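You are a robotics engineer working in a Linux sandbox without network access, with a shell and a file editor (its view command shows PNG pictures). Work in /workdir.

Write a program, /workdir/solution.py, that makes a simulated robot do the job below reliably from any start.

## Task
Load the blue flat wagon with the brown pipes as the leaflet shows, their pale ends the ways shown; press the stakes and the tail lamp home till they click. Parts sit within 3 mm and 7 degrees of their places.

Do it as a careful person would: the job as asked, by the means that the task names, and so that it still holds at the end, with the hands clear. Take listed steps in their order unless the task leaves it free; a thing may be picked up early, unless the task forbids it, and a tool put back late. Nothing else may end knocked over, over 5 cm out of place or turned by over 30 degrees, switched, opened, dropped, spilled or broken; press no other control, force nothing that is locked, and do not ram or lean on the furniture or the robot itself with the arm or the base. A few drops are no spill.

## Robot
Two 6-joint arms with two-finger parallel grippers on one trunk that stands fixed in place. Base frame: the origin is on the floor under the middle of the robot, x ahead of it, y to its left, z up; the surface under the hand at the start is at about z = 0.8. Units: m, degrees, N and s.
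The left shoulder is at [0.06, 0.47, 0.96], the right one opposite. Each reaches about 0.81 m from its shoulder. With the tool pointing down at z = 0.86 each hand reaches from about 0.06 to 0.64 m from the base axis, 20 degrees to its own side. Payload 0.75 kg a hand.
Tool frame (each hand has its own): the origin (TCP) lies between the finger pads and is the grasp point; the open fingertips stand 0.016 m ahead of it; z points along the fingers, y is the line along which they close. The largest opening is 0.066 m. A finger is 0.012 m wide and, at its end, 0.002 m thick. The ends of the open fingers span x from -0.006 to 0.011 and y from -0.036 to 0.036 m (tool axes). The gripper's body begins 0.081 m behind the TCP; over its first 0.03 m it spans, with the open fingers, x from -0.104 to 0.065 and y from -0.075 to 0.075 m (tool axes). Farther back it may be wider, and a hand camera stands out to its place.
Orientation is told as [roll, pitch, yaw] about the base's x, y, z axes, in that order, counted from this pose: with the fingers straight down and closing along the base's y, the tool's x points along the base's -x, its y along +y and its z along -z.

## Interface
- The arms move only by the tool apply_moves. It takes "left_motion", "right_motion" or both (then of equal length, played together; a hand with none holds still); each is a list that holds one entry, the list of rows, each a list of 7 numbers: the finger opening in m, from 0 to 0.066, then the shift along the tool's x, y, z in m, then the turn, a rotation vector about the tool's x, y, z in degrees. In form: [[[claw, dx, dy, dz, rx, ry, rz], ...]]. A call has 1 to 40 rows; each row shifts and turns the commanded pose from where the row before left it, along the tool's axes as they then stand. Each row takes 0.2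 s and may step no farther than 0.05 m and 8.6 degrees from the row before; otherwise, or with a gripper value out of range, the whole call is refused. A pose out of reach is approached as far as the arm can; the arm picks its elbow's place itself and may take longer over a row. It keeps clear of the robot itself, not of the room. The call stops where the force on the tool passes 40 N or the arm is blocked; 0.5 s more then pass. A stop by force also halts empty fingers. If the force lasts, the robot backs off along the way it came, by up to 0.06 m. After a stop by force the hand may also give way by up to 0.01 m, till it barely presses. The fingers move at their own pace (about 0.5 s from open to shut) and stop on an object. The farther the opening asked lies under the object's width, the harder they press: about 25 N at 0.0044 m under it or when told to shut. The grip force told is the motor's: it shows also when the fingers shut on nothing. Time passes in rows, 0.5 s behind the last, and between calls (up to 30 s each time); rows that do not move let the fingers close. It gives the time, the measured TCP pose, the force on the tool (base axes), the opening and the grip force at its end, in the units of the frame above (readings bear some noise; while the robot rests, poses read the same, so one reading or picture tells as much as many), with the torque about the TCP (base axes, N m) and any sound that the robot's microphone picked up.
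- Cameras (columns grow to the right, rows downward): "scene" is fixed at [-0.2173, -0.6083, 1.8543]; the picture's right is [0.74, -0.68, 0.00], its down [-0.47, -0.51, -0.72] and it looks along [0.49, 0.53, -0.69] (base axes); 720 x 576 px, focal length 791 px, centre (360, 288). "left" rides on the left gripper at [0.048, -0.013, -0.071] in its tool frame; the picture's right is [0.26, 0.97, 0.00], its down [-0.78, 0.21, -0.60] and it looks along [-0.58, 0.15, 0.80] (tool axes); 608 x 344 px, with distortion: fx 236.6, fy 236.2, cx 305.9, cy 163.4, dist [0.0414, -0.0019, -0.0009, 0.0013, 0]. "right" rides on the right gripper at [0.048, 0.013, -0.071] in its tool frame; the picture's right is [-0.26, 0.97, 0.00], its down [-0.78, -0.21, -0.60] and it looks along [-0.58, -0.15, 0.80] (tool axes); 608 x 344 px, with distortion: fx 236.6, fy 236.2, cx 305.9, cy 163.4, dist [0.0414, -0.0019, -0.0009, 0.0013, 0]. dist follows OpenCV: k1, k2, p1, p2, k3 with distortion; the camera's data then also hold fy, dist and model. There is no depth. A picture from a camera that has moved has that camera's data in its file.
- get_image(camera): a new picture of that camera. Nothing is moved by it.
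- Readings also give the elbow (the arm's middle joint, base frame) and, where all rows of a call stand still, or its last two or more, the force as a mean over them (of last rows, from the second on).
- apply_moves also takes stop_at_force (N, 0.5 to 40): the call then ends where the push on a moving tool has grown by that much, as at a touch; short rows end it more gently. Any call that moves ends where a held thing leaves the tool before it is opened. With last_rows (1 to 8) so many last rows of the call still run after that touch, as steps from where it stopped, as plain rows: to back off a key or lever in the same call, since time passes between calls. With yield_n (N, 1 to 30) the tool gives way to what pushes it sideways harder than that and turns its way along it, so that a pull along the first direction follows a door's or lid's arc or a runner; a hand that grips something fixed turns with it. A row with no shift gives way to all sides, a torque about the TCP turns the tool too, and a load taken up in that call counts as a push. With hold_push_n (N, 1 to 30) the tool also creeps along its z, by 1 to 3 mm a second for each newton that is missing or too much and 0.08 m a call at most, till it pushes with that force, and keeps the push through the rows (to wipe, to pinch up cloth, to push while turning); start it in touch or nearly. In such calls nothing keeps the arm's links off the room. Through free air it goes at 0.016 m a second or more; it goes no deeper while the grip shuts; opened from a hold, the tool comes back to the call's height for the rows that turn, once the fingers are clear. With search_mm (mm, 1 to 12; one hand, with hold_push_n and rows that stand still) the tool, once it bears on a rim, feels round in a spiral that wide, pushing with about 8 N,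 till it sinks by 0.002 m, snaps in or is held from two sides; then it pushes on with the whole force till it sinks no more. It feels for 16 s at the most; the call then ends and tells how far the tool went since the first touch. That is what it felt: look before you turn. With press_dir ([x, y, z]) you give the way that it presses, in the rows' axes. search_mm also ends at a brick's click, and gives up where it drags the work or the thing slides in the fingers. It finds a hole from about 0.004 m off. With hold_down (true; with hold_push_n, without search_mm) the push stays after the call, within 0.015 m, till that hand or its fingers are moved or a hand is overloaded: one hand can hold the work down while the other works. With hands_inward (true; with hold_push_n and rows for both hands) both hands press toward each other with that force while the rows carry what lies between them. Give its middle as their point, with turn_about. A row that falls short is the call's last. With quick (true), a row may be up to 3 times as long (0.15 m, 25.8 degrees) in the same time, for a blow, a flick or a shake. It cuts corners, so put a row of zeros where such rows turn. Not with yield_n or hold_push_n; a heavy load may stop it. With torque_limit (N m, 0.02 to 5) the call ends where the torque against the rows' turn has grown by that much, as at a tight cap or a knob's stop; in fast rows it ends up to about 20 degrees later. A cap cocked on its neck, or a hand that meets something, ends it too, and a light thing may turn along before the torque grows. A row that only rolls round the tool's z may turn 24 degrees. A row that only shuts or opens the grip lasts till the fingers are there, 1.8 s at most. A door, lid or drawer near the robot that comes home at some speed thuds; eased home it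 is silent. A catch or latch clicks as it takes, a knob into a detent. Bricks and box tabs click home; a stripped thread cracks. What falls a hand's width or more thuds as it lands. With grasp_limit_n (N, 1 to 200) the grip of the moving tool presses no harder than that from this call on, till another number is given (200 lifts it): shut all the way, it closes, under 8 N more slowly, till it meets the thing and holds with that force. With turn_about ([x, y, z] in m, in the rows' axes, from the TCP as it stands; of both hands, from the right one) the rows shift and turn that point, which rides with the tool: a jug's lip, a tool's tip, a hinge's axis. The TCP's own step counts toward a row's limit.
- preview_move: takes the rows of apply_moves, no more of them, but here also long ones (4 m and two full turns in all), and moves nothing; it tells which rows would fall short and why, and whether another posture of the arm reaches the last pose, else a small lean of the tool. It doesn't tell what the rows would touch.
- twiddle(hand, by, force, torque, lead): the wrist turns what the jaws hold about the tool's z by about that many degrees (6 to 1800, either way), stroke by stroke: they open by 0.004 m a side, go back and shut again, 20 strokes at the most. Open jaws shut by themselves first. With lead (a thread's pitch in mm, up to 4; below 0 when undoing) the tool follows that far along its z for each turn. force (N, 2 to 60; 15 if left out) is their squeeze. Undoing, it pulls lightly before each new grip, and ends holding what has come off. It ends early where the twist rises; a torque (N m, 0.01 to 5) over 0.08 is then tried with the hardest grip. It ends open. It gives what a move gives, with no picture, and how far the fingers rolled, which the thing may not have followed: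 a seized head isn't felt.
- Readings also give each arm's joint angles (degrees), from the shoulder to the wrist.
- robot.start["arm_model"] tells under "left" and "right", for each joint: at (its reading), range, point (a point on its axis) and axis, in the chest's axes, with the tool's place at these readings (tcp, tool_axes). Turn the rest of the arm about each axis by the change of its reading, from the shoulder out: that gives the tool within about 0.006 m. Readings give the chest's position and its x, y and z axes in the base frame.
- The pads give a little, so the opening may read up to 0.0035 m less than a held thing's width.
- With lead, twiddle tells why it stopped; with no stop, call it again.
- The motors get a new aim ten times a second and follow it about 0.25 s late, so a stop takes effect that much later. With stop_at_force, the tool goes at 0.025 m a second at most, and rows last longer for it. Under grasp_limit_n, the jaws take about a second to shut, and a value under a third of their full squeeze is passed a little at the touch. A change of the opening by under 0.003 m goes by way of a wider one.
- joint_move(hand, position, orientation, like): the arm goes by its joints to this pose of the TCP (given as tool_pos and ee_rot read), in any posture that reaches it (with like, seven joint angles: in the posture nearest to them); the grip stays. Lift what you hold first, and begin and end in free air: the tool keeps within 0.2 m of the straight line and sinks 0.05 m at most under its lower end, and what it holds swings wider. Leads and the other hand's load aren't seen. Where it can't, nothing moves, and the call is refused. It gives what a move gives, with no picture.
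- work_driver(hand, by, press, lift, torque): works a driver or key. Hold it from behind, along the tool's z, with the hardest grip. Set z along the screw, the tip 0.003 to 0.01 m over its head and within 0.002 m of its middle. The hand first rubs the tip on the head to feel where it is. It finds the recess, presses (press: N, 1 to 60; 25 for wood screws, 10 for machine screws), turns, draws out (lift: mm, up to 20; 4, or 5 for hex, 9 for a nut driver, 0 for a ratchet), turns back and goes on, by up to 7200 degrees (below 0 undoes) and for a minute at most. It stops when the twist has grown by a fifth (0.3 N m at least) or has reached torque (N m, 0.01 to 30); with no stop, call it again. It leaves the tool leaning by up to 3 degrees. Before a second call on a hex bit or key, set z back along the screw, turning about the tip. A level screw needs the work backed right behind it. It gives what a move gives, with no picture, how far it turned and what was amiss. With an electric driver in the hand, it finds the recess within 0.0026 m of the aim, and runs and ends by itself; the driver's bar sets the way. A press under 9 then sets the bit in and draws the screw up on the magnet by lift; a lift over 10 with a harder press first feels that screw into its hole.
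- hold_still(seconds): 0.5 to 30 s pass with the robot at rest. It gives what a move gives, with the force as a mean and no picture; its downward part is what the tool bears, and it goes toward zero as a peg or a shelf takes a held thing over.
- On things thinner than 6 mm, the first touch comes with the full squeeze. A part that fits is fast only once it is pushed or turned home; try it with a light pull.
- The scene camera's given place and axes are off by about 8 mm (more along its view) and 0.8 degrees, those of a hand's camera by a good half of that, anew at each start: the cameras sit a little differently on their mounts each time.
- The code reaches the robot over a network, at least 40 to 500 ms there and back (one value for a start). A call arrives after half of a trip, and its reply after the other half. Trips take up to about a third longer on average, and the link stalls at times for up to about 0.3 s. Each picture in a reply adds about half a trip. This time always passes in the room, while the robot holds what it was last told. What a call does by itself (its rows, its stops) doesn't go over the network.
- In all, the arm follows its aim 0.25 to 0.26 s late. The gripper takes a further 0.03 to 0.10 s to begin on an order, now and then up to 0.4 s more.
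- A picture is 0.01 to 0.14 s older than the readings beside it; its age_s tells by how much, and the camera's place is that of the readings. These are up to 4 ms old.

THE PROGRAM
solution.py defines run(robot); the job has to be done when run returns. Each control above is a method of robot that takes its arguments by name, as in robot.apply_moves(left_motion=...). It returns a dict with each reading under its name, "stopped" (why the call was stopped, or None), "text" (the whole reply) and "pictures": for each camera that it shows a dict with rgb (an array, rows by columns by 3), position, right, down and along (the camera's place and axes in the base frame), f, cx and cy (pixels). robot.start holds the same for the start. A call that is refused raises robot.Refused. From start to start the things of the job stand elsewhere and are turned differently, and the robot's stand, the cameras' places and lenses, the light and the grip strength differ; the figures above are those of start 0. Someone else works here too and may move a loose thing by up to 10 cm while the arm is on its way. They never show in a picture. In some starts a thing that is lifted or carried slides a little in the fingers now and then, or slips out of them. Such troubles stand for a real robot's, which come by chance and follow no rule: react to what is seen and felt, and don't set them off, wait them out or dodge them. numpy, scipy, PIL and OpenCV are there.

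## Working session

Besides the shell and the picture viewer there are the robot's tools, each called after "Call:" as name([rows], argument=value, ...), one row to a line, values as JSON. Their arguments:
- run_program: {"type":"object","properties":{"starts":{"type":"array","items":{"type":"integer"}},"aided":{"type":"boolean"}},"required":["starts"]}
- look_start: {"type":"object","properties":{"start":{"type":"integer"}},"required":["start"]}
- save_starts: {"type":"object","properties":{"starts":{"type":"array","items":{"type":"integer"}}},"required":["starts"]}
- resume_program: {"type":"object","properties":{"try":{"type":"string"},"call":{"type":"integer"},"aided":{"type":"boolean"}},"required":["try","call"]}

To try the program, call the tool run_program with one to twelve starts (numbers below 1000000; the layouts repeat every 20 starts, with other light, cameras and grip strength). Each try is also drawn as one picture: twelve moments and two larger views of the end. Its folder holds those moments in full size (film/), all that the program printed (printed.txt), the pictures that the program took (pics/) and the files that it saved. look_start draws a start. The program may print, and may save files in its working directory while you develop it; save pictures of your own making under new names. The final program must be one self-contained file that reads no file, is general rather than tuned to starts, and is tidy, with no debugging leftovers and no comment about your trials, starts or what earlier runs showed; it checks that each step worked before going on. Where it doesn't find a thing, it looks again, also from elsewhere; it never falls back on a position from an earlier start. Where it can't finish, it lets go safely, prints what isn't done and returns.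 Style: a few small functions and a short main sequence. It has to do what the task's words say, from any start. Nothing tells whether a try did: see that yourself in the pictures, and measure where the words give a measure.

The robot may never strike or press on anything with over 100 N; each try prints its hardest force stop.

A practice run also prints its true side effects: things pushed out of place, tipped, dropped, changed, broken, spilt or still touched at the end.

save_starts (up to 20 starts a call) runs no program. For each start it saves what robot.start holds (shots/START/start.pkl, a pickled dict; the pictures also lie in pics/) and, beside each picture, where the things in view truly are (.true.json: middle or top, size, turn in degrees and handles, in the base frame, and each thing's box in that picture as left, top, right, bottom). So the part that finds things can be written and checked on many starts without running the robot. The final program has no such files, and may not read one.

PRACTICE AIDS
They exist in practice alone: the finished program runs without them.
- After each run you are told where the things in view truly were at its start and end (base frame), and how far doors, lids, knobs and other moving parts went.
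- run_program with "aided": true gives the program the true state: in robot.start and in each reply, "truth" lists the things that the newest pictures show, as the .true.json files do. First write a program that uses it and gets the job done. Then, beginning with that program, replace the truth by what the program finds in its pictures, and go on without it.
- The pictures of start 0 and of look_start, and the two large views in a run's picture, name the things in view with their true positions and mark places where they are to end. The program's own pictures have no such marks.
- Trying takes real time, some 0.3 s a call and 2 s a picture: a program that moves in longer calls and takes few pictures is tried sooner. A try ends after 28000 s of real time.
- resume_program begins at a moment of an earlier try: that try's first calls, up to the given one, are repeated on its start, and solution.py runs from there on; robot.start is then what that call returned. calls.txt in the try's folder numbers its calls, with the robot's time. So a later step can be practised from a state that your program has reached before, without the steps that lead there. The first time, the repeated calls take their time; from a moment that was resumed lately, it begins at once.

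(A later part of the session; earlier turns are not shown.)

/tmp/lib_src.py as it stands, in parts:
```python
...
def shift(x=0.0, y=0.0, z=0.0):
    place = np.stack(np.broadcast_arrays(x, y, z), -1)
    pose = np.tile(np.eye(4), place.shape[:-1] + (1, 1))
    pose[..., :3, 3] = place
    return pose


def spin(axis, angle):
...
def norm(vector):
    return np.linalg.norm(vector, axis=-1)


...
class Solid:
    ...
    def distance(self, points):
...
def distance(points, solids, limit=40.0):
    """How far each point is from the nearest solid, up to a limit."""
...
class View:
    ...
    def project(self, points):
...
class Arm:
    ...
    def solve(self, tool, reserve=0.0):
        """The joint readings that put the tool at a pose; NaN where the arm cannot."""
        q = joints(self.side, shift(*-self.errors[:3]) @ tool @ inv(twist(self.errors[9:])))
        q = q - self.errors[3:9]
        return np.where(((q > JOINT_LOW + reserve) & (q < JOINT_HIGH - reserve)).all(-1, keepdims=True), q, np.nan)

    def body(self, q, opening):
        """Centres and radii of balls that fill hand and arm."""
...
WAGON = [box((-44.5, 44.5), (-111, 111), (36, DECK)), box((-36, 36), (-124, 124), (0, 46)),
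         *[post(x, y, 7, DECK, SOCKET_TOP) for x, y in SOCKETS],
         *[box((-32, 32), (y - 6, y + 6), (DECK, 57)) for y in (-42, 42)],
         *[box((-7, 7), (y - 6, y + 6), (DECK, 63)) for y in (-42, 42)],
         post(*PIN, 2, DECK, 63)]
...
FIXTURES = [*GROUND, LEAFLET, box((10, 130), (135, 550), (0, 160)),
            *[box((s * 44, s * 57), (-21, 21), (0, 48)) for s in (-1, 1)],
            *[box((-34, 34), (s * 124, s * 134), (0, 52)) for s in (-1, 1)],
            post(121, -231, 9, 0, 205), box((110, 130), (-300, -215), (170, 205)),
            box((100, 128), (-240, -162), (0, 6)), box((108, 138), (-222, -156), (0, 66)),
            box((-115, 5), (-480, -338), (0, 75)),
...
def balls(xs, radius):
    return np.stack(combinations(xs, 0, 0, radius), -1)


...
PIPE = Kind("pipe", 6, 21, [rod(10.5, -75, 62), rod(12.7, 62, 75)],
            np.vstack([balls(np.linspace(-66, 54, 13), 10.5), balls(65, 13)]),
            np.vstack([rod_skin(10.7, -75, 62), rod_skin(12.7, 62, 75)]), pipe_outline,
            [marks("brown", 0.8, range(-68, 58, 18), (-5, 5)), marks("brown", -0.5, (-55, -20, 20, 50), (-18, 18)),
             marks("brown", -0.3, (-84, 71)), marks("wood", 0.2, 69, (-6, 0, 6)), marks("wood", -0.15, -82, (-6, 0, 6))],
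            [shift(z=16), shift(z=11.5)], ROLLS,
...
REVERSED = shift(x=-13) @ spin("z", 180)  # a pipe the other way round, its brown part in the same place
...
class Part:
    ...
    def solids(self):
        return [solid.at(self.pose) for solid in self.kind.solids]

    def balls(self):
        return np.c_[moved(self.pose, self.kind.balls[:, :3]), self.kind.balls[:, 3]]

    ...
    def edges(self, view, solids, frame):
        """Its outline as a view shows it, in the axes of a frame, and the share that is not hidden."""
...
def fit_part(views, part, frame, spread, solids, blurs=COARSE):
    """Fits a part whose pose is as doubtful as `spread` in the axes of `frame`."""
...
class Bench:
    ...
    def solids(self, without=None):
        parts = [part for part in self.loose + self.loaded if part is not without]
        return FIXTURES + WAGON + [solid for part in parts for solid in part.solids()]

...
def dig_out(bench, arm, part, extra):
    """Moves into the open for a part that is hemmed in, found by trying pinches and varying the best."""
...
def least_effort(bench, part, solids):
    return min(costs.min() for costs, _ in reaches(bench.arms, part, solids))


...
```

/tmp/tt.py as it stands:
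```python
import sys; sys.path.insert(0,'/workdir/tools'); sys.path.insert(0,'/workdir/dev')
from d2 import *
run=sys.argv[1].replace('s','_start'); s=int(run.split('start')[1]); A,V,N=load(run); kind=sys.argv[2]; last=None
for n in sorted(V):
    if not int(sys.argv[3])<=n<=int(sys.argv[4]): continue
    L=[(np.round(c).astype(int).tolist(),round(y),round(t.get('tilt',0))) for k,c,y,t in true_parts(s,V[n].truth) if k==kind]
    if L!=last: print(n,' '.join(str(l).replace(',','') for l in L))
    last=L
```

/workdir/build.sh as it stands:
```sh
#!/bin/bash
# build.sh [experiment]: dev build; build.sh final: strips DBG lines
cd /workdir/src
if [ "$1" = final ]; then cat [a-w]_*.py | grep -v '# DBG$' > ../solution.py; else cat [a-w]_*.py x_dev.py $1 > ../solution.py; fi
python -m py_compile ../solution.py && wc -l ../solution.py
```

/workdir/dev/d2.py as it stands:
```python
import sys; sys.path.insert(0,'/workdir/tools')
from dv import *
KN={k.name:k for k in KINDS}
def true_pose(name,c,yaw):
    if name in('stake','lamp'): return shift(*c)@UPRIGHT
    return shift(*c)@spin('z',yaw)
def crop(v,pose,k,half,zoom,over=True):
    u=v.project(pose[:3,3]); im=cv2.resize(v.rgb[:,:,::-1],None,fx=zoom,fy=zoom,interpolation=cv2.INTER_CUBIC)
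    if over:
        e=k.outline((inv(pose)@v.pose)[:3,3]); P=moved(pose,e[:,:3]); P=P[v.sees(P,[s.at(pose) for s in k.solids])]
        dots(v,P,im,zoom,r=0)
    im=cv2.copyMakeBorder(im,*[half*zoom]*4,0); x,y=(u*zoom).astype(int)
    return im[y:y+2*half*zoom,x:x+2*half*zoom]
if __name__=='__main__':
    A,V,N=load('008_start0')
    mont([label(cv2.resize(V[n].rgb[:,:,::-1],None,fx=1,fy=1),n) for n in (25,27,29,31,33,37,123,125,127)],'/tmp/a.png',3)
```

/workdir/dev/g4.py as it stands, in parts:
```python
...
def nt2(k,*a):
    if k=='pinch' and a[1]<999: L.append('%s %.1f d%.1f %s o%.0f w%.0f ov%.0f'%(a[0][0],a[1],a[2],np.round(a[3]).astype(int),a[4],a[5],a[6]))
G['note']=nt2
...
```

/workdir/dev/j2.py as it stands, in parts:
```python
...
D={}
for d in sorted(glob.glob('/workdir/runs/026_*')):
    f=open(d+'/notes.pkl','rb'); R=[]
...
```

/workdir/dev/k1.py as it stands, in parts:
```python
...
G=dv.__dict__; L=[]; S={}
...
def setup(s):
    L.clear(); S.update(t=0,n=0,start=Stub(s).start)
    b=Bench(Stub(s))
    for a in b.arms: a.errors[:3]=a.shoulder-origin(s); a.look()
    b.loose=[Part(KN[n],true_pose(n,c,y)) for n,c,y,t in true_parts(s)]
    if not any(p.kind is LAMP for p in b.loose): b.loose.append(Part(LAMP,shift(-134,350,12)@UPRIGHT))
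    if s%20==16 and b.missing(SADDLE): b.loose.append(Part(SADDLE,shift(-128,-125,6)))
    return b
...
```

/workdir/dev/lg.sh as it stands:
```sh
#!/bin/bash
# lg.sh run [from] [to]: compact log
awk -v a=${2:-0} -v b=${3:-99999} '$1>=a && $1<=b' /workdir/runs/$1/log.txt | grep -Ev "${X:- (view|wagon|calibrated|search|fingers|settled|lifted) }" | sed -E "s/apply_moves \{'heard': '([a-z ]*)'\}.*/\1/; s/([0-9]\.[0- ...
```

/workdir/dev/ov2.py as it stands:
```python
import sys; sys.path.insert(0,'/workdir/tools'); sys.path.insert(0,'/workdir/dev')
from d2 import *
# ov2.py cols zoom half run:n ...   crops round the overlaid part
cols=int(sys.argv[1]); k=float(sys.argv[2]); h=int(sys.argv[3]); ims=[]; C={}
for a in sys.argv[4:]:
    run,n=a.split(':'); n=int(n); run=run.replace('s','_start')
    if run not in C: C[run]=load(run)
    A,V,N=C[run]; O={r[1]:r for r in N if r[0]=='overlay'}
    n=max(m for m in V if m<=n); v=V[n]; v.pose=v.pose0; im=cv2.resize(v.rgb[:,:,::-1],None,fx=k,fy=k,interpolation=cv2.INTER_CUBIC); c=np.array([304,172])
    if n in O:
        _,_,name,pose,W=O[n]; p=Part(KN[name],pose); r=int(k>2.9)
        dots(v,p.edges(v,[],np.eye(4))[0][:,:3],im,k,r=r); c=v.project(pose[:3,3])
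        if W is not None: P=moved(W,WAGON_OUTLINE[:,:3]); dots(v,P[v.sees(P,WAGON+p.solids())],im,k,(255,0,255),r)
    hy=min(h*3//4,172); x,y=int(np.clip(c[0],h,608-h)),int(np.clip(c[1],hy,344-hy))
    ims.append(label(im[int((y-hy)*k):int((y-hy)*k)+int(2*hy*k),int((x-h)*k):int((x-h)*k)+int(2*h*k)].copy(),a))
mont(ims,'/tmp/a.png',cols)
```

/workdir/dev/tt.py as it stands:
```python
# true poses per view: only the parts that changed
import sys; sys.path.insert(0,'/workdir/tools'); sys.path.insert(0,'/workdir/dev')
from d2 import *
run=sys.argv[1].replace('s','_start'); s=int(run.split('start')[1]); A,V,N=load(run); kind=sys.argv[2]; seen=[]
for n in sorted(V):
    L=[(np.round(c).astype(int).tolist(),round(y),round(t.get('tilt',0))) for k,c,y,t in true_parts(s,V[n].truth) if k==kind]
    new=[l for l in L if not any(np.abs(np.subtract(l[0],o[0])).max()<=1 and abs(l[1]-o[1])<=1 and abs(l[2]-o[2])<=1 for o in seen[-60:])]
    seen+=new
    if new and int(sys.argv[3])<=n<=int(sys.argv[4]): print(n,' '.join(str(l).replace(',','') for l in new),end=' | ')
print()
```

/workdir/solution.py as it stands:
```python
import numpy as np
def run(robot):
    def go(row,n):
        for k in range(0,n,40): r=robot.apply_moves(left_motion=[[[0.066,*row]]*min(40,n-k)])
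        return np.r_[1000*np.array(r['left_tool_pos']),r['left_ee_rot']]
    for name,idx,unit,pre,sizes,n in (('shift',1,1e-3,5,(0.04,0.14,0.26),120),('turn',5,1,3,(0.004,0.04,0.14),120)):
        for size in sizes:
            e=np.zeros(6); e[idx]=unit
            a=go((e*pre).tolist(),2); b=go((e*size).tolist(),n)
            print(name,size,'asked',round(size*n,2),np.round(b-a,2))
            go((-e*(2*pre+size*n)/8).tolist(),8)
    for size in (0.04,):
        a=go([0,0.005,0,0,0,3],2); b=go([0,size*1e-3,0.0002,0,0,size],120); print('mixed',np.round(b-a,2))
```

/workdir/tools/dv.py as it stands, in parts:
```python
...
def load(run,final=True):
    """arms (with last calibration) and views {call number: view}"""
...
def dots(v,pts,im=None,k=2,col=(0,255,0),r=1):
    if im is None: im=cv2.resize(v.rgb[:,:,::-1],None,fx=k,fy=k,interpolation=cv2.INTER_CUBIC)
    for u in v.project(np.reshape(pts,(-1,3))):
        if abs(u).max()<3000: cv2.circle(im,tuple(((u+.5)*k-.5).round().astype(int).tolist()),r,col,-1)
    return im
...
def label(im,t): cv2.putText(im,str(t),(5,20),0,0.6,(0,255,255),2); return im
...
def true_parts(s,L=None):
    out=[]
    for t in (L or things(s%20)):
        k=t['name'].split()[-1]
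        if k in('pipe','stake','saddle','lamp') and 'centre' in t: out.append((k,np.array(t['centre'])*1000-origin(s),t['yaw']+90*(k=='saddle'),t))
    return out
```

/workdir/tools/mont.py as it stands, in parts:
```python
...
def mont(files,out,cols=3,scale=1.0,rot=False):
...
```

```bash
cd /workdir && export X=" (view|wagon|calibrated|search|fingers|settled|lifted|ways|found|local|spot|route|inhand|lower|slide) "; W=135 dev/lg.sh 026_start93 | grep -v "1000" | grep -E -A4 "pinch" | head -24; python dev/tt.py 026s93 pipe 0 130 | cut -c1-600; cd dev; cat > g6.py <<'E'
from k1 import *
import builtins; P=builtins.print
s=int(sys.argv[1]); b=setup(s)
def nt2(k,*a):
    if k=='pinch' and a[1]<999: L.append('%s %.1f d%.1f %s o%.0f w%.0f ov%.0f'%(a[0][0],a[1],a[2],np.round(a[3]).astype(int),a[4],a[5],a[6]))
G['note']=nt2
for p in b.loose:
    if p.kind is not STAKE and least_effort(b,p,b.solids(p))>AWKWARD:
      for rep in range(int(os.environ.get('REP',1))):
        for a in b.arms:
            L.clear(); mv=dig_out(b,a,p,[])
            if not L: continue
            m=min(mv,key=lambda m:m.cost); t=p.pose@inv(m.hold); q=a.solve(np.array([t,t@shift(z=-15),t@shift(z=-32),shift(z=24)@t])); c,r=a.body(q,m.opening); S_=b.solids(p)
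            g=np.array([(distance(c,[x],60.)-r).min(0) for x in S_]); o=np.argsort(g.min(1))[:3]
            nm=lambda j:'F%d'%a.balls[j,2] if j<72 else 'R' if j<84 else 'C' if j<86 else 'M' if j<90 else 'A'
            P(s,p.kind.name[:3],p.pose[:2,3].round(),L[0],'q3 %.0f'%q[0,2],' '.join('%s:%.1f@%s'%(nm(g[i].argmin()),g[i].min(),S_[i].pose[:3,3].round().astype(int).tolist()) for i in o).replace(', ',','))
E
python g6.py 13 & python g6.py 0; wait; python g6.py 6
```

```text
58 pinch left 8.18 1.62 [68.35 -91.17 24.31 -15.54 15.84] 31.35 13.51 38.58
58 pinch right 16.38 .13 [-76.4 75.43 -7.05 -38.03 9.15] 26.37 -1.28 28.52
58 plan pipe left 14.55 False [69.67 3.09 7.1] [91.09 -50.02 16.45] [-170 420 11.5] [.23 -.88 .41]
64 before pipe [.64 1.74 -1.01] .71 1
72 gripped 0 [.17 -.26 -1.01] [2.3 -.8 1.1]
85 plan saddle left 11.14 False [0 0 6.5] [-88.89 48.23 5.43] [-142 34 6] [-0 1 -0]
4 ([-162 -226 16] -90 0) ([-115 -226 16] -90 0) ([-68 -226 16] -90 0) ([-21 -226 16] -90 0) ([93 -52 11] 74 0) ([87 -249 11] -35 0) | 78 ([138 -67 -2] 81 126) | 
13 pip [ 93. -52.] l 19.9 d8.6 [  69 -148   27   10   17] o32 w-36 ov-6 q3 34 F-60:-0.9@[38,42,57] F15:3.4@[335,0,-50] R:4.1@[0,0,44]
13 pip [ 93. -52.] r 12.2 d2.7 [-71 -92  23  42  15] o27 w13 ov22 q3 47 F-28:-2.1@[0,-129,26] R:-0.4@[121,-231,102] F15:1.4@[335,0,-50]
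0 sad [76. 17.] l 9.6 d0.6 [-45 132   6  20  17] o20 w-14 ov-3 q3 36 F-38:-1.8@[50,0,24] R:4.9@[195,20,55] F15:4.9@[335,0,-50]
0 sad [ 52. -84.] r 17.7 d3.0 [-39 -72  11  32  16] o21 w16 ov-6 q3 40 F-4:-0.1@[0,-129,26] F-11:0.1@[26,-220,16] F15:2.3@[335,0,-50]
6 sad [ 73. -78.] r 22.7 d13.0 [-37 -86  19  24  17] o24 w-30 ov37 q3 34 F-49:-1.3@[123,-189,33] F15:0.8@[335,0,-50] F-38:4.4@[0,0,44]
```

```bash
cd /workdir && ls runs/026_start93/pics | sed -n '1,3p'; python - <<'E'
import sys; sys.path.insert(0,'/workdir/tools'); sys.path.insert(0,'/workdir/dev')
from d2 import *
A,V,N=load('026_start93'); ims=[]
for n in sorted(V):
    v=V[n]; v.pose=v.pose0; p=v.project(np.array([93.,-80,10]))
    if n<60 and 120<p[0]<490 and 60<p[1]<230 and norm(v.pose[:3,3]-(93,-80,10))<300: ims.append(label(cv2.resize(v.rgb[:,:,::-1],None,fx=1.2,fy=1.2),str(n)))
print(len(ims)); mont(ims[-4:],'/tmp/a.png',2)
E
```

```text
000_left.json
000_left.png
000_right.json
2
```

View /tmp/a.png

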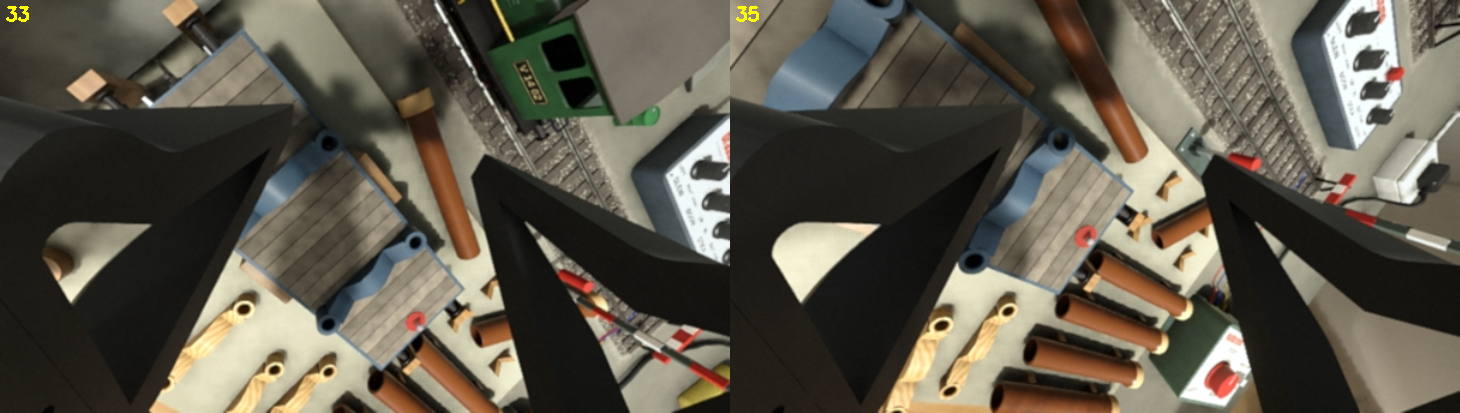

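```bash
cd /workdir && export X=" (view|wagon|calibrated|search|fingers|settled|ways|found|local|spot|inhand|slide|reply|inspect) "; n=$(grep "SETBACK the fingers did not get the pipe" runs/026_start80/log.txt | head -1 | cut -d' ' -f1); W=120 dev/lg.sh 026_start80 $((n-14)) | grep -E -B0 "pipe|SETB|gripped|lifted|route|blocked" | head -36; python dev/tt.py 026s80 pipe $((n-14)) 999 | cut -c1-900
```

```text
272 plan pipe left 4.27 True [-13.37 0 3.76] [-115.43 -225.52 15.86] [-19 0 67.6] [-0 1 -0]
275 before pipe [.71 1.41 -.02] .71 .77
282 blocked 3.18 [-2 4.2 .8]
295 plan pipe left 4.77 True [-66 0 -0] [-115.48 -225 15.78] [-19 0 67.6] [-0 1 -0]
299 before pipe [.54 -.05 -.37] .69 1
306 blocked 3.25 [3.4 -6.1 -.4]
319 plan pipe left 6.43 True [-66 0 0] [-115.3 -224.85 16.38] [-19 0 67.6] [0 1 0]
323 before pipe [.38 -.88 .1] .73 .3
328 gripped 21.1 [.88 .77 -2.11] [-.5 2.4 2.2]
329 lifted 21.1 [-.1 .6 -3]
--
349 gripped 13 [-.57 -.14 1.26] [3 -5.3 .1]
--
350 lifted 13 [1.5 -.1 -2.8]
--
373 gripped 13 [1.26 .52 1.16] [-.9 .9 .1]
374 lifted 13 [.4 .5 -2.9]
--
385 plan pipe right 6.63 True [-67.37 0 -3.76] [-68.5 -225.53 16.32] [19 0 94.2] [0 1 0]
389 before pipe [1 -.02 -.08] .7 .3
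394 gripped 21.2 [-.5 .01 -1.18] [-2.1 -2.1 1.8]
395 lifted 21.2 [0 -.6 -3.1]
400 SETBACK the right arm was stopped (stopped in row 13 (right hand): the held thing left the tool; the commanded pose 
410 plan pipe right 7.98 False [0 0 0] [25.76 -225.21 16.89] [-162 -224 16] [-0 1 -0]
415 before pipe [-.64 .4 -.05] .74 .7
420 gripped 21.2 [.53 -.72 .39] [-.6 -1.4 3.6]
421 lifted 21.2 [-.6 0 -2.3]
426 SETBACK the right arm was stopped (stopped in row 19 (right hand): the held thing left the tool; the commanded pose 
463 plan pipe right 9.47 False [12 0 0] [72.52 -225.41 17.89] [-162 -224 16] [-0 1 -0]
468 before pipe [-1.07 .1 -.13] .74 .68
474 blocked 4.57 [1.1 -1 6.1]
514 plan pipe right 10.46 False [0 0 0] [72.08 -225.02 16.26] [-162 -224 16] [-0 1 -0]
519 before pipe [-.47 .1 -.12] .64 .77
520 route 3 .17
524 gripped 21.2 [-.29 -.24 -.72] [-6.4 -2.4 1.5]
525 lifted 21.2 [-.6 .5 -2.1]
272 ([18 -1 67] -90 33) | 331 ([-18 2 149] -89 5) | 333 ([-21 1 84] -89 5) | 340 ([-19 0 68] -90 2) | 361 ([-19 0 68] -90 4) | 385 ([-18 -1 68] -90 7) | 403 ([-44 -241 15] -90 6) ([-21 -226 16] -90 12) | 428 ([-34 -218 37] -22 22) | 479 ([-41 -226 37] -7 3) ([73 -225 16] -90 15) | 533 ([-162 -223 16] 90 8) | 548 ([22 -3 151] 90 18) | 550 ([20 -6 113] 90 14) | 558 ([19 -1 67] -90 35) ([-18 -1 67] -90 10) ([19 -2 94] 90 12) | 578 ([-44 -242 15] -90 2) ([-165 -224 18] -93 33) ([-87 -272 27] -32 158) | 591 ([-163 -224 16] -91 32) ([-83 -270 27] -30 167) | 609 ([-18 1 151] 89 14) | 611 ([-20 -1 113] 90 14) | 619 ([-19 -1 94] 90 12) | 641 ([-83 -271 27] -30 165) | 
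```

```bash
cd /workdir && for f in runs/*/log.txt; do p=$(grep -c " gripped [1-9]" $f); l=$(grep -E "reply.*left the tool|SETBACK.*slipped" $f | cut -d' ' -f1 | tr '\n' ' '); [ $p -ge 8 -o -n "$l" ] && echo -n "$(echo $f | sed 's/runs.//;s/_start/s/;s/.log.txt//') g$p [$l]; "; done; echo; export X=" (view|wagon|calibrated|search|fingers|settled|ways|found|local|spot|slide|reply) "; W=120 dev/lg.sh 026_start90 305 345 | head -16;  python dev/tt.py 026s90 saddle 250 999 | cut -c1-1200
```

```text
012s3 g11 []; 013s20 g19 []; 013s21 g11 []; 013s22 g20 []; 013s23 g15 []; 013s26 g11 []; 013s29 g19 []; 013s31 g24 []; 013s32 g17 []; 013s33 g16 []; 018s41 g17 []; 018s48 g10 []; 018s49 g18 []; 018s51 g24 []; 018s52 g4 [96 ]; 018s54 g12 []; 019s61 g1 [69 ]; 019s66 g2 [169 ]; 019s68 g2 [72 ]; 019s69 g1 [68 ]; 026s80 g18 [86 396 422 ]; 026s81 g18 []; 026s82 g23 []; 026s86 g12 []; 026s87 g11 []; 026s88 g23 []; 026s89 g18 []; 026s90 g18 [327 ]; 026s92 g19 []; 026s93 g17 []; 026s94 g16 []; 026s99 g18 []; 
314 plan pipe right 4.42 True [-66 0 -0] [-68.62 -224.95 16.47] [19 0 94.2] [0 1 0]
317 before pipe [.43 .19 .04] .73 .36
325 gripped 21.1 [1.02 -.1 .4] [-.6 -2.1 -.1]
326 lifted 0 [0 -.1 -2.7]
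331 SETBACK the right arm was stopped (stopped in row 1 (right hand): the held thing left the tool; the commanded pose i
341 plan pipe right 5.47 True [-66 0 0] [-68.52 -224 15.95] [19 0 94.2] [-0 1 -0]
344 before pipe [.14 -1.3 -.28] .68 1
250 ([0 -44 85] 0 0) | 261 ([-30 41 149] 1 1) | 263 ([-33 39 142] 0 5) | 266 ([-33 40 148] 0 7) | 273 ([-15 42 112] 2 57) | 378 ([-15 42 112] 0 56) | 380 ([-18 42 107] -1 66) | 392 ([-13 51 94] 5 68) | 448 ([0 -44 151] 0 1) | 450 ([1 -43 141] 0 0) | 454 ([0 -43 146] 1 1) | 464 ([2 -44 146] 0 1) | 468 ([-11 51 94] 4 68) | 474 ([2 -44 144] 0 1) | 483 ([2 -45 148] 1 1) | 487 ([-8 37 84] 28 62) | 493 ([-1 -46 145] 1 1) | 503 ([-128 -67 6] 1 0) | 538 ([-8 37 83] 29 60) | 546 ([-8 37 82] 31 59) | 550 ([-7 37 82] 33 58) | 560 ([0 -47 147] 1 1) | 573 ([2 -47 146] 1 0) | 582 ([-7 38 81] 35 58) ([-127 -69 6] 2 0) | 630 ([-125 -71 6] 3 0) | 650 ([-125 -77 7] 179 90) | 745 ([-1 -42 147] 180 0) | 747 ([-1 -42 140] 180 0) | 751 ([2 -42 144] 180 0) | 755 ([1 -42 141] 180 0) | 759 ([-6 39 80] 38 57) | 763 ([-5 39 79] 40 57) | 781 ([2 -45 146] 181 1) ([-5 39 78] 42 57) | 787 ([4 -46 148] 181 0) | 791 ([0 -43 140] 181 2) ([-3 41 75] 52 58) | 795 ([1 -44 140] 180 0) ([1 44 71] 1 90) | 868 ([2 -42 149] 181 1) | 882 ([1 -44 142] 180 1) | 886 ([2 42 71] 1 90) | 895 ([3 -45 142] 179 1) | 899 ([3 -43 142] 181 0) | 902 ([3 -44 148] 180 1) | 905 ([3 -43 146] 179 1) | 924 ([-82 57 6] 212 0) | 967 ([2 -43 151
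```

```bash
cd /workdir && export X=" (view|wagon|calibrated|search|fingers|settled|ways|found|local|spot|slide|reply) "; W=120 dev/lg.sh 026_start90 250 314 | head -22; python dev/ov2.py 3 2.2 110 026s90:254 026s90:261 026s90:273 026s99:438 026s99:440 026s99:428
```

```text
250 inspect left saddle [.88 -.08 -.58] [-0 .41 -.46] .58 .64
250 plan saddle left 2.88 True [-.57 0 6.48] [-139.59 22.72 6.41] [0 42 84.1] [-0 1 -0]
253 before saddle [.74 .34 -.14] .75 .93
258 gripped 13.1 [-.81 -.33 -1.08] [.1 -3.1 1.7]
259 lifted 13.1 [-.8 -.3 -1.4]
261 inhand [-1.24 .69 4.24] .24 .87 -1.46 slid [3.86 3.29 15.49] .29 4.94
262 lower [58.9] [-.16 -1.5 60.6] [6 -4.6 .8]
263 inhand [-1.94 -.43 .49] .23 .88 -2.57 slid [-7.76 3.49 3.46] .27 2.47
264 lower [55.9 43.9] [1.47 -1.29 49.98] [-.7 .2 6]
265 lower [58.9] [-.06 -.2 60.21] [.5 -1.3 -2.3]
266 inhand [-1.97 -.84 2.94] .24 .87 -.69 slid [-6.05 .65 5.94] .3 5.2
267 lower [55.9 43.9] [-.59 -1.4 47.31] [2.1 -1 6]
268 lower [3 -2] [4.46 .54 3.03] [2.7 -1.7 7.5]
273 inspect left saddle [-6.78 2.29 -.77] [-.07 -2.82 -.01] .26 .85
276 inspect right saddle [3.24 2.09 -.32] [-.04 2.22 -.16] .16 .74
314 plan pipe right 4.42 True [-66 0 -0] [-68.62 -224.95 16.47] [19 0 94.2] [0 1 0]
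```

View /tmp/a.png

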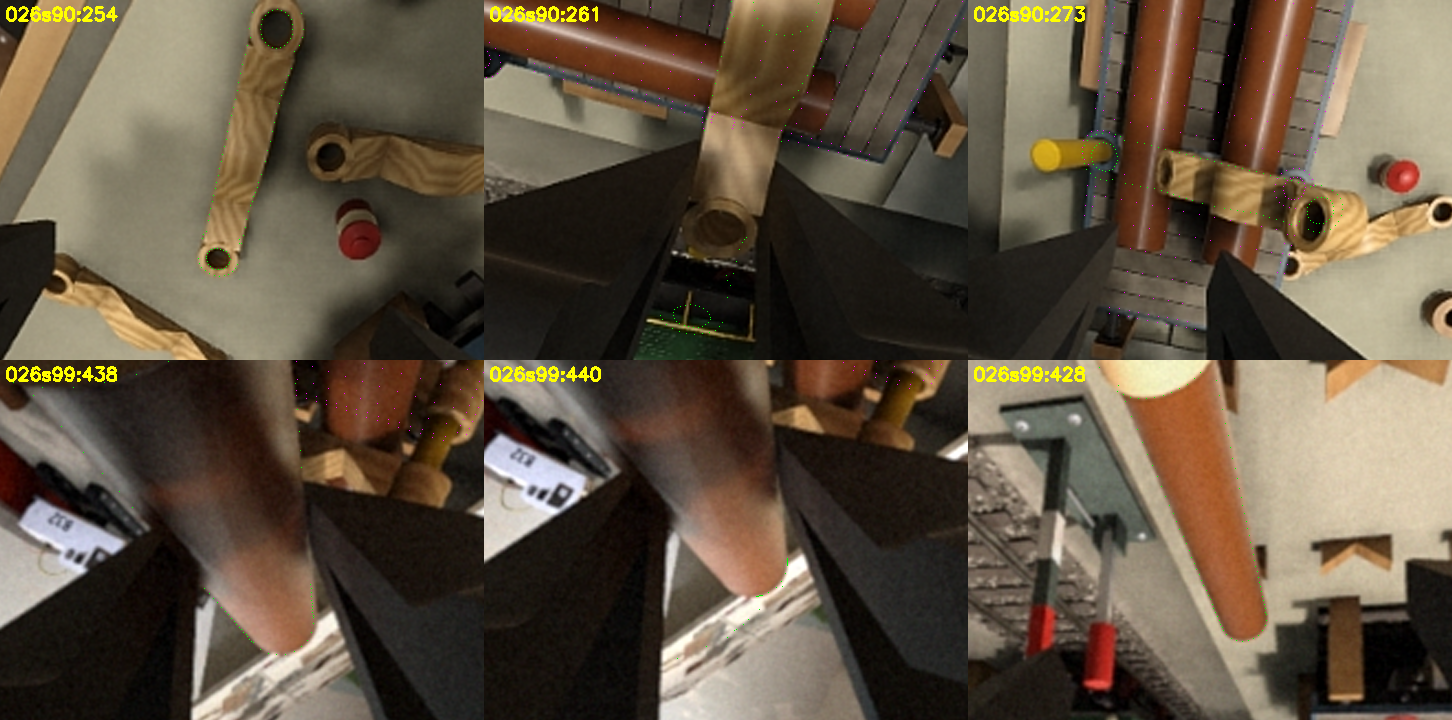

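```bash
cd /workdir && cat src/b_vision.py | sed -n 1,169p | grep -v '^$'; cat dev/d2.py | head -40
```

```text
# ---------------------------------------------------------------- fitting outlines to pictures
# How an edge shows: weights on the relative rise of red, green and blue towards the inside of
# the thing, and whether it is a thin dark line instead of a step.
BLUE = (-2, 0, 2, 0)
RED = (1.4, -1.4, 0, 0)
YELLOW = (0.4, 0.9, -1.3, 0)
BROWN = (2.6, -2, -0.6, 0)
WOOD = (2.2, 0.6, -1.5, 0)
PALE = (-2, 2.2, 0.2, 0)
DARK = (-0.67, -0.67, -0.67, 0)
SEAM = (2.8, 2.8, 2.8, 1)
COARSE = (5, 4, 3, 2, 2, 1.5, 1.2, 1, 0.8, 0.8)
FINE = (2, 1.5, 1.2, 1, 0.8, 0.8)
def edge(points, along, inward, look):
    columns = (points, along, inward, look)
    return np.hstack([np.broadcast_to(c, (len(points), np.shape(c)[-1])) for c in columns])
def line(start, end, inward, look, count):
    start, end = np.array(start, float), np.array(end, float)
    points = start + (np.arange(count)[:, None] + 0.5) / count * (end - start)
    return edge(points, unit(end - start), inward, look)
def circle(centre, radius, look, count=20):
    out = spin("z", np.arange(count) * 360 / count)[:, :3, 0]
    return edge(centre + radius * out, np.cross(Z, out), -out, look)
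class View:
    """A hand camera's picture, with the camera's pose and the pixels the fingers leave free."""
    def __init__(self, picture, q, width):
        self.lens = {key: picture[key] for key in ("f", "fy", "cx", "cy", "dist")}
        self.rgb, self.q, self.width = picture["rgb"], q, width
        self.free = np.ones(self.rgb.shape[:2], np.float32)
        self.pose = np.eye(4)
    def logarithm(self):
        return np.log(cv2.GaussianBlur(self.rgb.astype(np.float32), (0, 0), 0.5) + 12)
    def project(self, points):
        local = (points - self.pose[:3, 3]) @ self.pose[:3, :3]
        depth = np.maximum(local[..., 2], 1.0)
        x, y = local[..., 0] / depth, local[..., 1] / depth
        k1, k2, p1, p2, _ = self.lens["dist"]
        square = np.minimum(x * x + y * y, 4)
        scale = 1 + k1 * square + k2 * square ** 2
        u = x * scale + 2 * p1 * x * y + p2 * (square + 2 * x * x)
        v = y * scale + 2 * p2 * x * y + p1 * (square + 2 * y * y)
        return np.stack([self.lens["cx"] + self.lens["f"] * u,
                         self.lens["cy"] + self.lens["fy"] * v], -1)
    def sees(self, points, solids=()):
        """Which points are in the picture and hidden neither by the fingers nor by solids."""
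        seen = sample(self.free, self.project(points), cv2.BORDER_CONSTANT) > 0.99
        if solids and seen.any():
            to_eye = self.pose[:3, 3] - points[seen]
            steps = np.r_[1.5, 3:100:3, 100:300:8]
            steps = np.minimum(steps, norm(to_eye)[:, None])[..., None]
            rays = points[seen][:, None] + steps * unit(to_eye)[:, None]
            seen[seen] = distance(rays, solids, 1.0).min(1) > -0.7
        return seen
def sample(image, pixels, border=cv2.BORDER_REPLICATE):
    flat = np.clip(pixels.reshape(-1, 2), -1e4, 1e4).astype(np.float32)
    grid = np.pad(flat, ((0, 512 - len(flat) % 512), (0, 0))).reshape(-1, 512, 2)
    values = cv2.remap(image, grid, None, cv2.INTER_LINEAR, borderMode=border)
    return values.reshape(-1, *image.shape[2:])[:len(flat)].reshape(pixels.shape[:-1] + image.shape[2:])
def trace(view, edges, pose):
    """Edge points in the picture: pixels, pixels per mm of shift, and the ways along and inward."""
    points = moved(pose, edges[:, :3])
    pixels = view.project(points)
    slope = np.stack([view.project(points + 0.01 * axis) - pixels for axis in pose[:3, :3].T], -1) * 100
    along = unit(np.einsum("nij,nj->ni", slope, edges[:, 3:6]))
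    across = along[:, ::-1] * (-1, 1)
    return pixels, slope, along, across * np.sign(np.einsum("ni,nij,nj->n", across, slope, edges[:, 6:9]))[:, None]
def match(view, edges, pose, blur, thinning):
    """For each edge point: how far off the picture shows it, how clearly, and its derivatives."""
    pixels, slope, along, across = trace(view, edges, pose)
    offsets = np.arange(-int(3 * blur) - 4, int(3 * blur) + 4.1, 0.5)
    is_step = 1 - edges[:, 12:]
    path = pixels[:, None] + (offsets + thinning * is_step)[..., None] * across[:, None]
    colours = np.mean([sample(view.rgb, path + k * along[:, None]) for k in (-1.2, 0, 1.2)], 0) + 12
    rise = np.where(is_step[..., None], 6 * gaussian_filter1d(colours, 1.5, 1, order=1),
                    11 * gaussian_filter1d(colours, 1.7, 1, order=2))
    level = gaussian_filter1d(colours, 1.5, 1)
    response = np.maximum(np.einsum("nmc,nc->nm", 2 * rise[:, 5:-5] / (level[:, :-10] + level[:, 10:]), edges[:, 9:12]), 0)
    before, here, after = response[:, :-2], response[:, 1:-1], response[:, 2:]
    is_peak = (here >= before) & (here > after)
    peaks = offsets[6:-6] + is_peak * 0.25 * (before - after) / np.minimum(before + after - 2 * here, -1e-9)
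    votes = is_peak * np.minimum(here, 0.7) ** 2 * np.exp(-0.5 * (peaks / blur) ** 2)
    total = votes.sum(1)
    pull = np.einsum("ni,nij->nj", across, slope)
    jacobian = np.hstack([pull, np.radians(np.cross(edges[:, :3], pull)), is_step])
    return (votes * peaks).sum(1) / (total + 1e-9), total / (total + 0.15), jacobian
class Fit:
    """Moves outlines onto pictures, from a guess that may be off by `spread` in its own axes.
    Blur makes things look a little fatter or thinner than they are; that is fitted too.
    """
    def __init__(self, sights, guess, spread, blurs=COARSE, start=None):
        prior = np.diag(1 / np.square([*spread, 0.4]))
        sights = [(view, edges) for view, edges in sights if len(edges)]
        self.pose = guess if start is None else start
        self.support, self.share, self.thinning, information = 0.0, 0.0, 0.0, 0.0
        for blur in blurs if sights else ():
            matches = [match(view, edges, self.pose, blur, self.thinning) for view, edges in sights]
            error, weight, jacobian = map(np.concatenate, zip(*matches))
            trust = weight / (1 + len(weight) / 25) / min(blur, 1) ** 2 * 4
            information = jacobian.T @ (jacobian * trust[:, None])
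            drift = np.r_[untwist(inv(guess) @ self.pose), self.thinning]
            step = np.linalg.solve(information + prior, jacobian.T @ (trust * error) - prior @ drift)
            self.pose, self.thinning = self.pose @ twist(step[:6]), np.clip(self.thinning + step[6], -1.2, 1.2)
            self.support, self.share = weight.sum(), weight.mean()
        self.covariance = np.linalg.inv(information + prior)[:6, :6]
class ColourMap:
    """How much each pixel of a view looks like each material, and how far its ray goes."""
    def __init__(self, view, tint, solids):
        self.view = view
        red, yellow = np.moveaxis(-np.diff(view.logarithm()) - tint, -1, 0)
        maps = {"yellow": np.clip((yellow - red - 0.18) / 0.2, 0, 1),
                "red": np.clip((red - yellow - 0.33) / 0.2, 0, 1)}
        maps["brown"] = np.clip((red - 0.7 * yellow - 0.06) / 0.08, 0, 1) * (1 - maps["red"])
        maps["wood"] = np.clip((red + yellow - 0.08) / 0.15, 0, 1) * np.clip(1 - sum(maps.values()), 0, 1)
        self.maps = {name: cv2.GaussianBlur(np.uint8(255 * image), (0, 0), 1) for name, image in maps.items()}
        lens, (rows, columns) = view.lens, view.free.shape
        matrix = np.array([(lens["f"], 0, lens["cx"]), (0, lens["fy"], lens["cy"]), (0, 0, 1)])
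        pixels = np.stack(np.meshgrid(np.arange(1.5, columns, 4), np.arange(1.5, rows, 4)), -1)
        flat = cv2.undistortPoints(pixels.reshape(-1, 1, 2), matrix, np.array(lens["dist"]))[:, 0]
        rays, depth = unit(np.c_[flat, np.ones(len(flat))]) @ view.pose[:3, :3].T, np.zeros(len(flat))
        for _ in range(24):
            depth += distance(view.pose[:3, 3] + depth[:, None] * rays, solids, 50.0)
        self.depth = view.free * cv2.resize(depth.reshape(pixels.shape[:2]).astype(np.float32), (columns, rows))
    def clearness(self, points, pixels):
        span = norm(points - self.view.pose[:3, 3])
        return (span < sample(self.depth, pixels) * 1.02) * np.minimum(200 / span, 1.2) ** 3
    def erase(self, centres, radii):
        sizes = self.view.lens["f"] * (radii + 1.5) / np.maximum((centres - self.view.pose[:3, 3]) @ self.view.pose[:3, 2], 50)
        for pixel, size in zip(np.clip(self.view.project(centres), -3e3, 3e3), sizes):
            for image in self.maps.values():
                cv2.circle(image, np.int32(pixel).tolist(), int(size) + 1, 0, -1)
def evidence(maps, colour, points):
    """How much points have a colour in the pictures that show them."""
    total, weights = 0.0, 0.06
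    for colours in maps:
        pixels = colours.view.project(points)
        weight = colours.clearness(points, pixels)
        total, weights = total + weight * sample(colours.maps[colour], pixels) / 255, weights + weight
    return total / weights
import sys; sys.path.insert(0,'/workdir/tools')
from dv import *
KN={k.name:k for k in KINDS}
def true_pose(name,c,yaw):
    if name in('stake','lamp'): return shift(*c)@UPRIGHT
    return shift(*c)@spin('z',yaw)
def crop(v,pose,k,half,zoom,over=True):
    u=v.project(pose[:3,3]); im=cv2.resize(v.rgb[:,:,::-1],None,fx=zoom,fy=zoom,interpolation=cv2.INTER_CUBIC)
    if over:
        e=k.outline((inv(pose)@v.pose)[:3,3]); P=moved(pose,e[:,:3]); P=P[v.sees(P,[s.at(pose) for s in k.solids])]
        dots(v,P,im,zoom,r=0)
    im=cv2.copyMakeBorder(im,*[half*zoom]*4,0); x,y=(u*zoom).astype(int)
    return im[y:y+2*half*zoom,x:x+2*half*zoom]
if __name__=='__main__':
    A,V,N=load('008_start0')
    mont([label(cv2.resize(V[n].rgb[:,:,::-1],None,fx=1,fy=1),n) for n in (25,27,29,31,33,37,123,125,127)],'/tmp/a.png',3)
```

```bash
cd /workdir && export X=" (view|wagon|calibrated|search|fingers|settled|ways|found|local|spot|slide|reply) "; for s in 88 94 82 92 89; do n=$(grep -n "plan lamp" runs/026_start$s/log.txt | head -1 | cut -d: -f2 | cut -d' ' -f1); echo "== $s $(dev/lg.sh 026_start$s $n | grep inhand | head -4 | sed -E 's/inhand //; s/ \.[0-9]+ -?[0-9.]+ slid/ slid/' | tr '\n' ';')"; python dev/tt.py 026s$s lamp $n $((n+22)); done; python dev/ov2.py 3 4 60 026s88:509 026s88:517 026s94:415 026s82:$(grep -A12 "plan lamp" runs/026_start82/log.txt | grep inhand | head -1 | cut -d' ' -f1) 026s92:$(grep -A22 "plan lamp" runs/026_start92/log.txt | grep inhand | head -1 | cut -d' ' -f1) 026s88:497
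```

```text
== 88 509 [.63 -.47 4.54] .6 slid [.77 -.24 9.2] .7 15.76;511 [1 -.56 5.9] .61 slid [1.3 -.9 9.08] .72 16.86;514 [.95 -.54 4.34] .62 slid [1.42 -.87 9.37] .72 16.6;517 [.9 -.58 4.32] .61 slid [1.27 -.89 8.59] .7 16.28;
509 ([-7 -102 86] -54 0) | 511 ([-4 -102 80] -54 4) | 514 ([-4 -101 86] -54 5) | 
== 94 415 [.63 -1.55 1.25] .54 slid [1.48 -1.05 6.69] .62 14.18;417 [.48 -.9 -.64] .5 slid [1.43 -.61 7.06] .68 16.01;420 [1.04 -.27 5.41] .58 slid [1.68 -1.48 5.97] .59 11.37;427 [.07 -1.02 -1] .47 slid [.64 -2.05 -1.09] .5 9.42;
415 ([-5 -99 85] 9 2) | 417 ([-2 -102 82] 8 1) | 420 ([-4 -101 81] 8 5) | 
== 82 491 [-.4 -.66 2.19] .57 slid [-1.43 2.01 7.82] .63 14.52;493 [-.41 .24 3.96] .6 slid [-1.06 1.44 6.83] .62 14.02;496 [-.19 -.27 3.72] .58 slid [-.5 .48 6.38] .57 13.16;499 [-.08 -.79 2.9] .56 slid [-.64 .77 7.08] .62 13.96;
480 ([-171 -7 12] -11 0) | 
== 92 448 [-.06 -2.04 3.2] .53 slid [10.96 10.67 22.99] .53 12.8;450 [-.14 -2.06 2.9] .52 slid [-2.16 3.14 9.31] .59 11.72;
436 ([-170 -10 12] -152 0) | 
== 89 435 [-.12 -2.16 2.34] .54 slid [-1.48 2.26 13.57] .56 12.1;437 [-.13 -2.25 1.99] .53 slid [-.22 -.28 10.78] .62 13.28;
435 ([1 -102 87] -176 0) | 437 ([2 -99 83] -176 3) | 
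```

View /tmp/a.png

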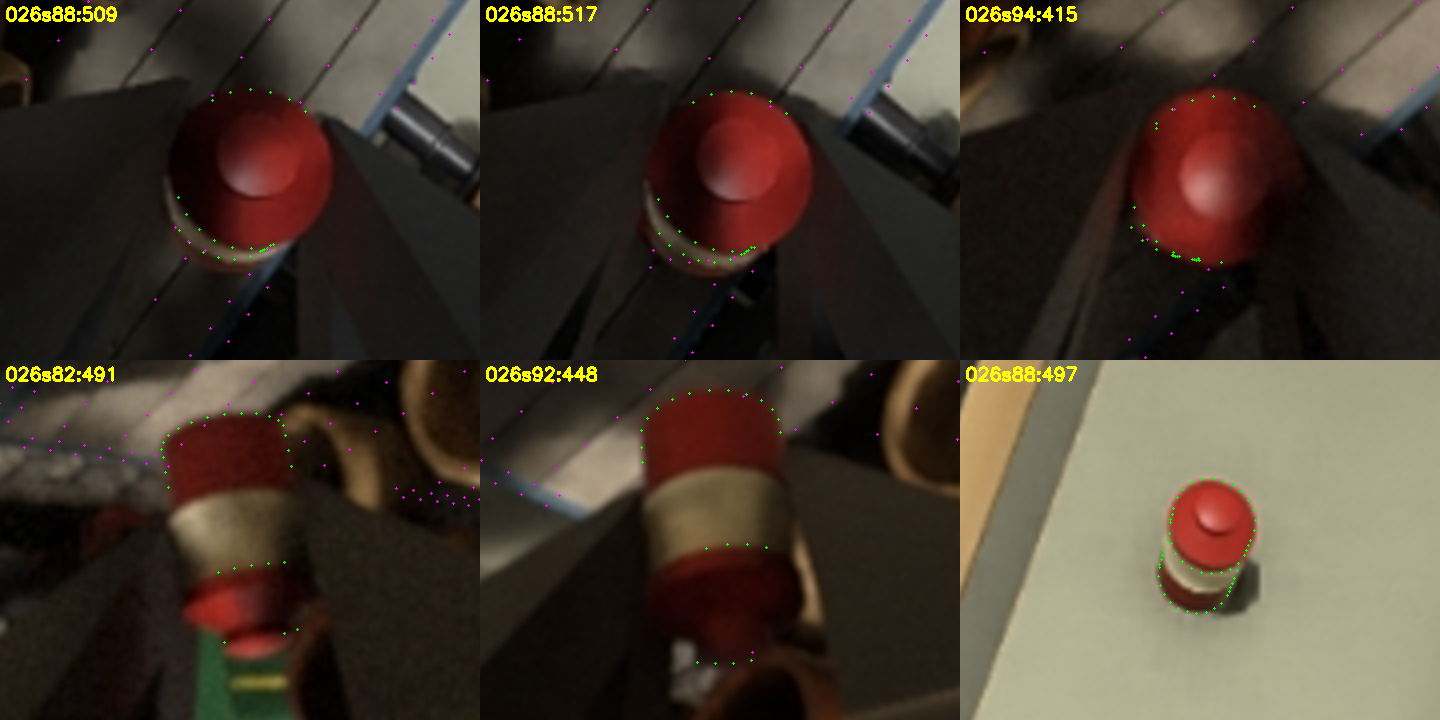

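```bash
cd /workdir && cat > dev/m1.py <<'E'
import sys,glob,re; import numpy as np
R={}
for f in sorted(glob.glob('/workdir/runs/026_*/log.txt')):
    kind=arm=None; first=True
    for l in open(f):
        w=l.replace('[',' ').replace(']',' ').split()
        if w[2]=='plan': kind,arm,first=w[3],w[4],True
        if w[2]=='inhand' and first:
            first=False; v=list(map(float,w[3:9]+w[10:15])); R.setdefault((kind,arm),[]).append(v+[int(f[-10:-8])*1000+int(w[0])])
for k,v in R.items():
    v=np.array(v); o=np.argsort(v[:,3])[:6]
    print(k,len(v),'mean',v[:,:3].mean(0).round(1),'sd',v[:,:3].std(0).round(1),'low',' '.join('%d:%.2f/%.2f'%(v[i,-1],v[i,3],v[i,9]) for i in o))
E
python dev/m1.py; cat > dev/m2.py <<'E'
import sys,glob,pickle; sys.path.insert(0,'/workdir/tools'); sys.path.insert(0,'/workdir/dev')
from d2 import *
import dv; dv.__dict__['note']=lambda *a: None
out=[]
for d in sorted(glob.glob('/workdir/runs/026_*'))[int(sys.argv[1])::2]:
    run=d.split('/')[-1]; s=int(run[-2:]); A,V,N=load(run); last=None
    for r in N:
        if r[0] in('before','inspect','inhand'): last=r[0]
        if r[0]=='overlay' and r[2]=='pipe' and last!='inhand':
            v=V[r[1]]; v.pose=v.pose0; arm=[a for a in A.values()][0] if isinstance(A,dict) else A[0]
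            T=[(c,y) for k,c,y,t in true_parts(s,v.truth) if k=='pipe' and norm(c-r[3][:3,3])<16]
            if not T: continue
            pose=r[3] if r[3][:3,0]@spin('z',T[0][1])[:3,0]>0 else r[3]@REVERSED
            arm.locate; sol=FIXTURES+WAGON+[x for k,c,y,t in true_parts(s,v.truth) if norm(c-T[0][0])>1 for x in Part(KN[k],true_pose(k,c,y)).solids()]
            res=[]
            for turn in (np.eye(4),REVERSED):
                fits=[fit_part([v],Part(PIPE,pose@shift(x=x)@turn),shift(*(pose@shift(x=x)@turn)[:3,3]),(2,2.5,1,1,1,2),sol) for x in ((-12,-6,0,6,12) if last=='inspect' else (0,))]
                res.append([max(f.support*(1-k/max(f.share,1e-3)) for f in fits) for k in (0,0.3,0.45)])
            out.append((last,pose[2,3]>50,s,r[1],*np.subtract(*res)))
pickle.dump(out,open('/tmp/m2_%s.pkl'%sys.argv[1],'wb'))
E
./build.sh; python dev/m2.py 0 & python dev/m2.py 1; wait; python - <<'E'
import pickle,numpy as np
o=pickle.load(open('/tmp/m2_0.pkl','rb'))+pickle.load(open('/tmp/m2_1.pkl','rb'))
for key in sorted({r[:2] for r in o}):
    v=np.array([r[2:] for r in o if r[:2]==key]); print(key,len(v))
    for j in (2,3,4): print('  ',np.sort(v[:,j])[:7].round(1),'median',np.median(v[:,j]).round(1))
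E
```

```text
('stake', 'left') 48 mean [0.6 0.  0.2] sd [0.9 0.8 1. ] low 81107:0.45/0.60 82088:0.50/0.53 86140:0.52/0.54 80175:0.59/0.60 94167:0.60/0.61 92104:0.60/0.60
('pipe', 'left') 45 mean [-0.2 -0.9  0.4] sd [0.5 0.9 0.6] low 88225:0.36/0.38 94278:0.37/0.40 93349:0.44/0.45 81287:0.45/0.47 88470:0.46/0.50 99214:0.46/0.47
('saddle', 'left') 51 mean [-0.2 -0.3  0.1] sd [0.7 0.8 0.8] low 90261:0.24/0.29 81566:0.25/0.29 81730:0.27/0.33 93254:0.27/0.31 93394:0.28/0.32 87447:0.30/0.33
('pipe', 'right') 21 mean [ 0.2 -0.8  0.6] sd [0.5 0.9 1. ] low 99438:0.24/0.30 92380:0.27/0.30 89412:0.34/0.36 90353:0.38/0.40 94391:0.52/0.53 89359:0.53/0.53
('lamp', 'right') 4 mean [-0.3 -1.6  3. ] sd [0.2 0.6 0.8] low 92448:0.53/0.53 89435:0.54/0.56 82491:0.57/0.63 82563:0.61/0.64
('lamp', 'left') 2 mean [ 0.6 -1.   2.9] sd [0.  0.5 1.6] low 94415:0.54/0.62 88509:0.60/0.70
1720 ../solution.py
('before', np.False_) 76
   [-2.1 -2.  -2.  -1.8 -1.7 -1.5 -1.4] median 12.2
   [1.7 3.1 3.2 3.9 4.1 4.3 4.3] median 7.4
   [-1.4 -0.3 -0.1  0.6  1.2  2.2  2.7] median 8.1
('before', np.True_) 27
   [-6.3 -6.  -4.5 -3.2 -3.2 -2.7 -2.5] median 8.4
   [0.3 0.3 1.4 1.8 1.8 3.  3.1] median 5.4
   [-1.5  0.9  2.   2.5  2.9  3.1  3.3] median 4.9
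('inspect', np.False_) 6
   [ 9.  10.7 12.6 12.6 13.6 15.6] median 12.6
   [ 4.7  9.3  9.9 12.6 13.2 14.2] median 11.2
   [ 1.7  6.1 10.4 12.6 13.5 14.5] median 11.5
('inspect', np.True_) 81
   [0.2 5.7 6.8 7.  7.4 7.8 7.8] median 13.6
   [0.5 0.9 2.3 3.5 3.6 4.3 4.5] median 9.8
   [-2.7 -1.5  0.4  1.6  2.8  2.8  2.9] median 6.5
```

```bash
cd /workdir && python - <<'E'
import sys; sys.path.insert(0,'/workdir/tools'); sys.path.insert(0,'/workdir/dev')
from d2 import *
ims=[]
for s,n in ((81,730),(93,254),(87,447),(90,261),(92,380),(99,440)):
    A,V,N=load('026_start%d'%s); O={r[1]:r for r in N if r[0]=='overlay'}; v=V[n]; v.pose=v.pose0; im=cv2.resize(v.rgb[:,:,::-1],None,fx=1.25,fy=1.25); p=Part(KN[O[n][2]],O[n][3])
    dots(v,p.edges(v,[],np.eye(4))[0][:,:3],im,1.25,r=1); ims.append(label(im,'%d:%d'%(s,n)))
mont(ims,'/tmp/a.png',2)
E
```

```text
(no output)
```

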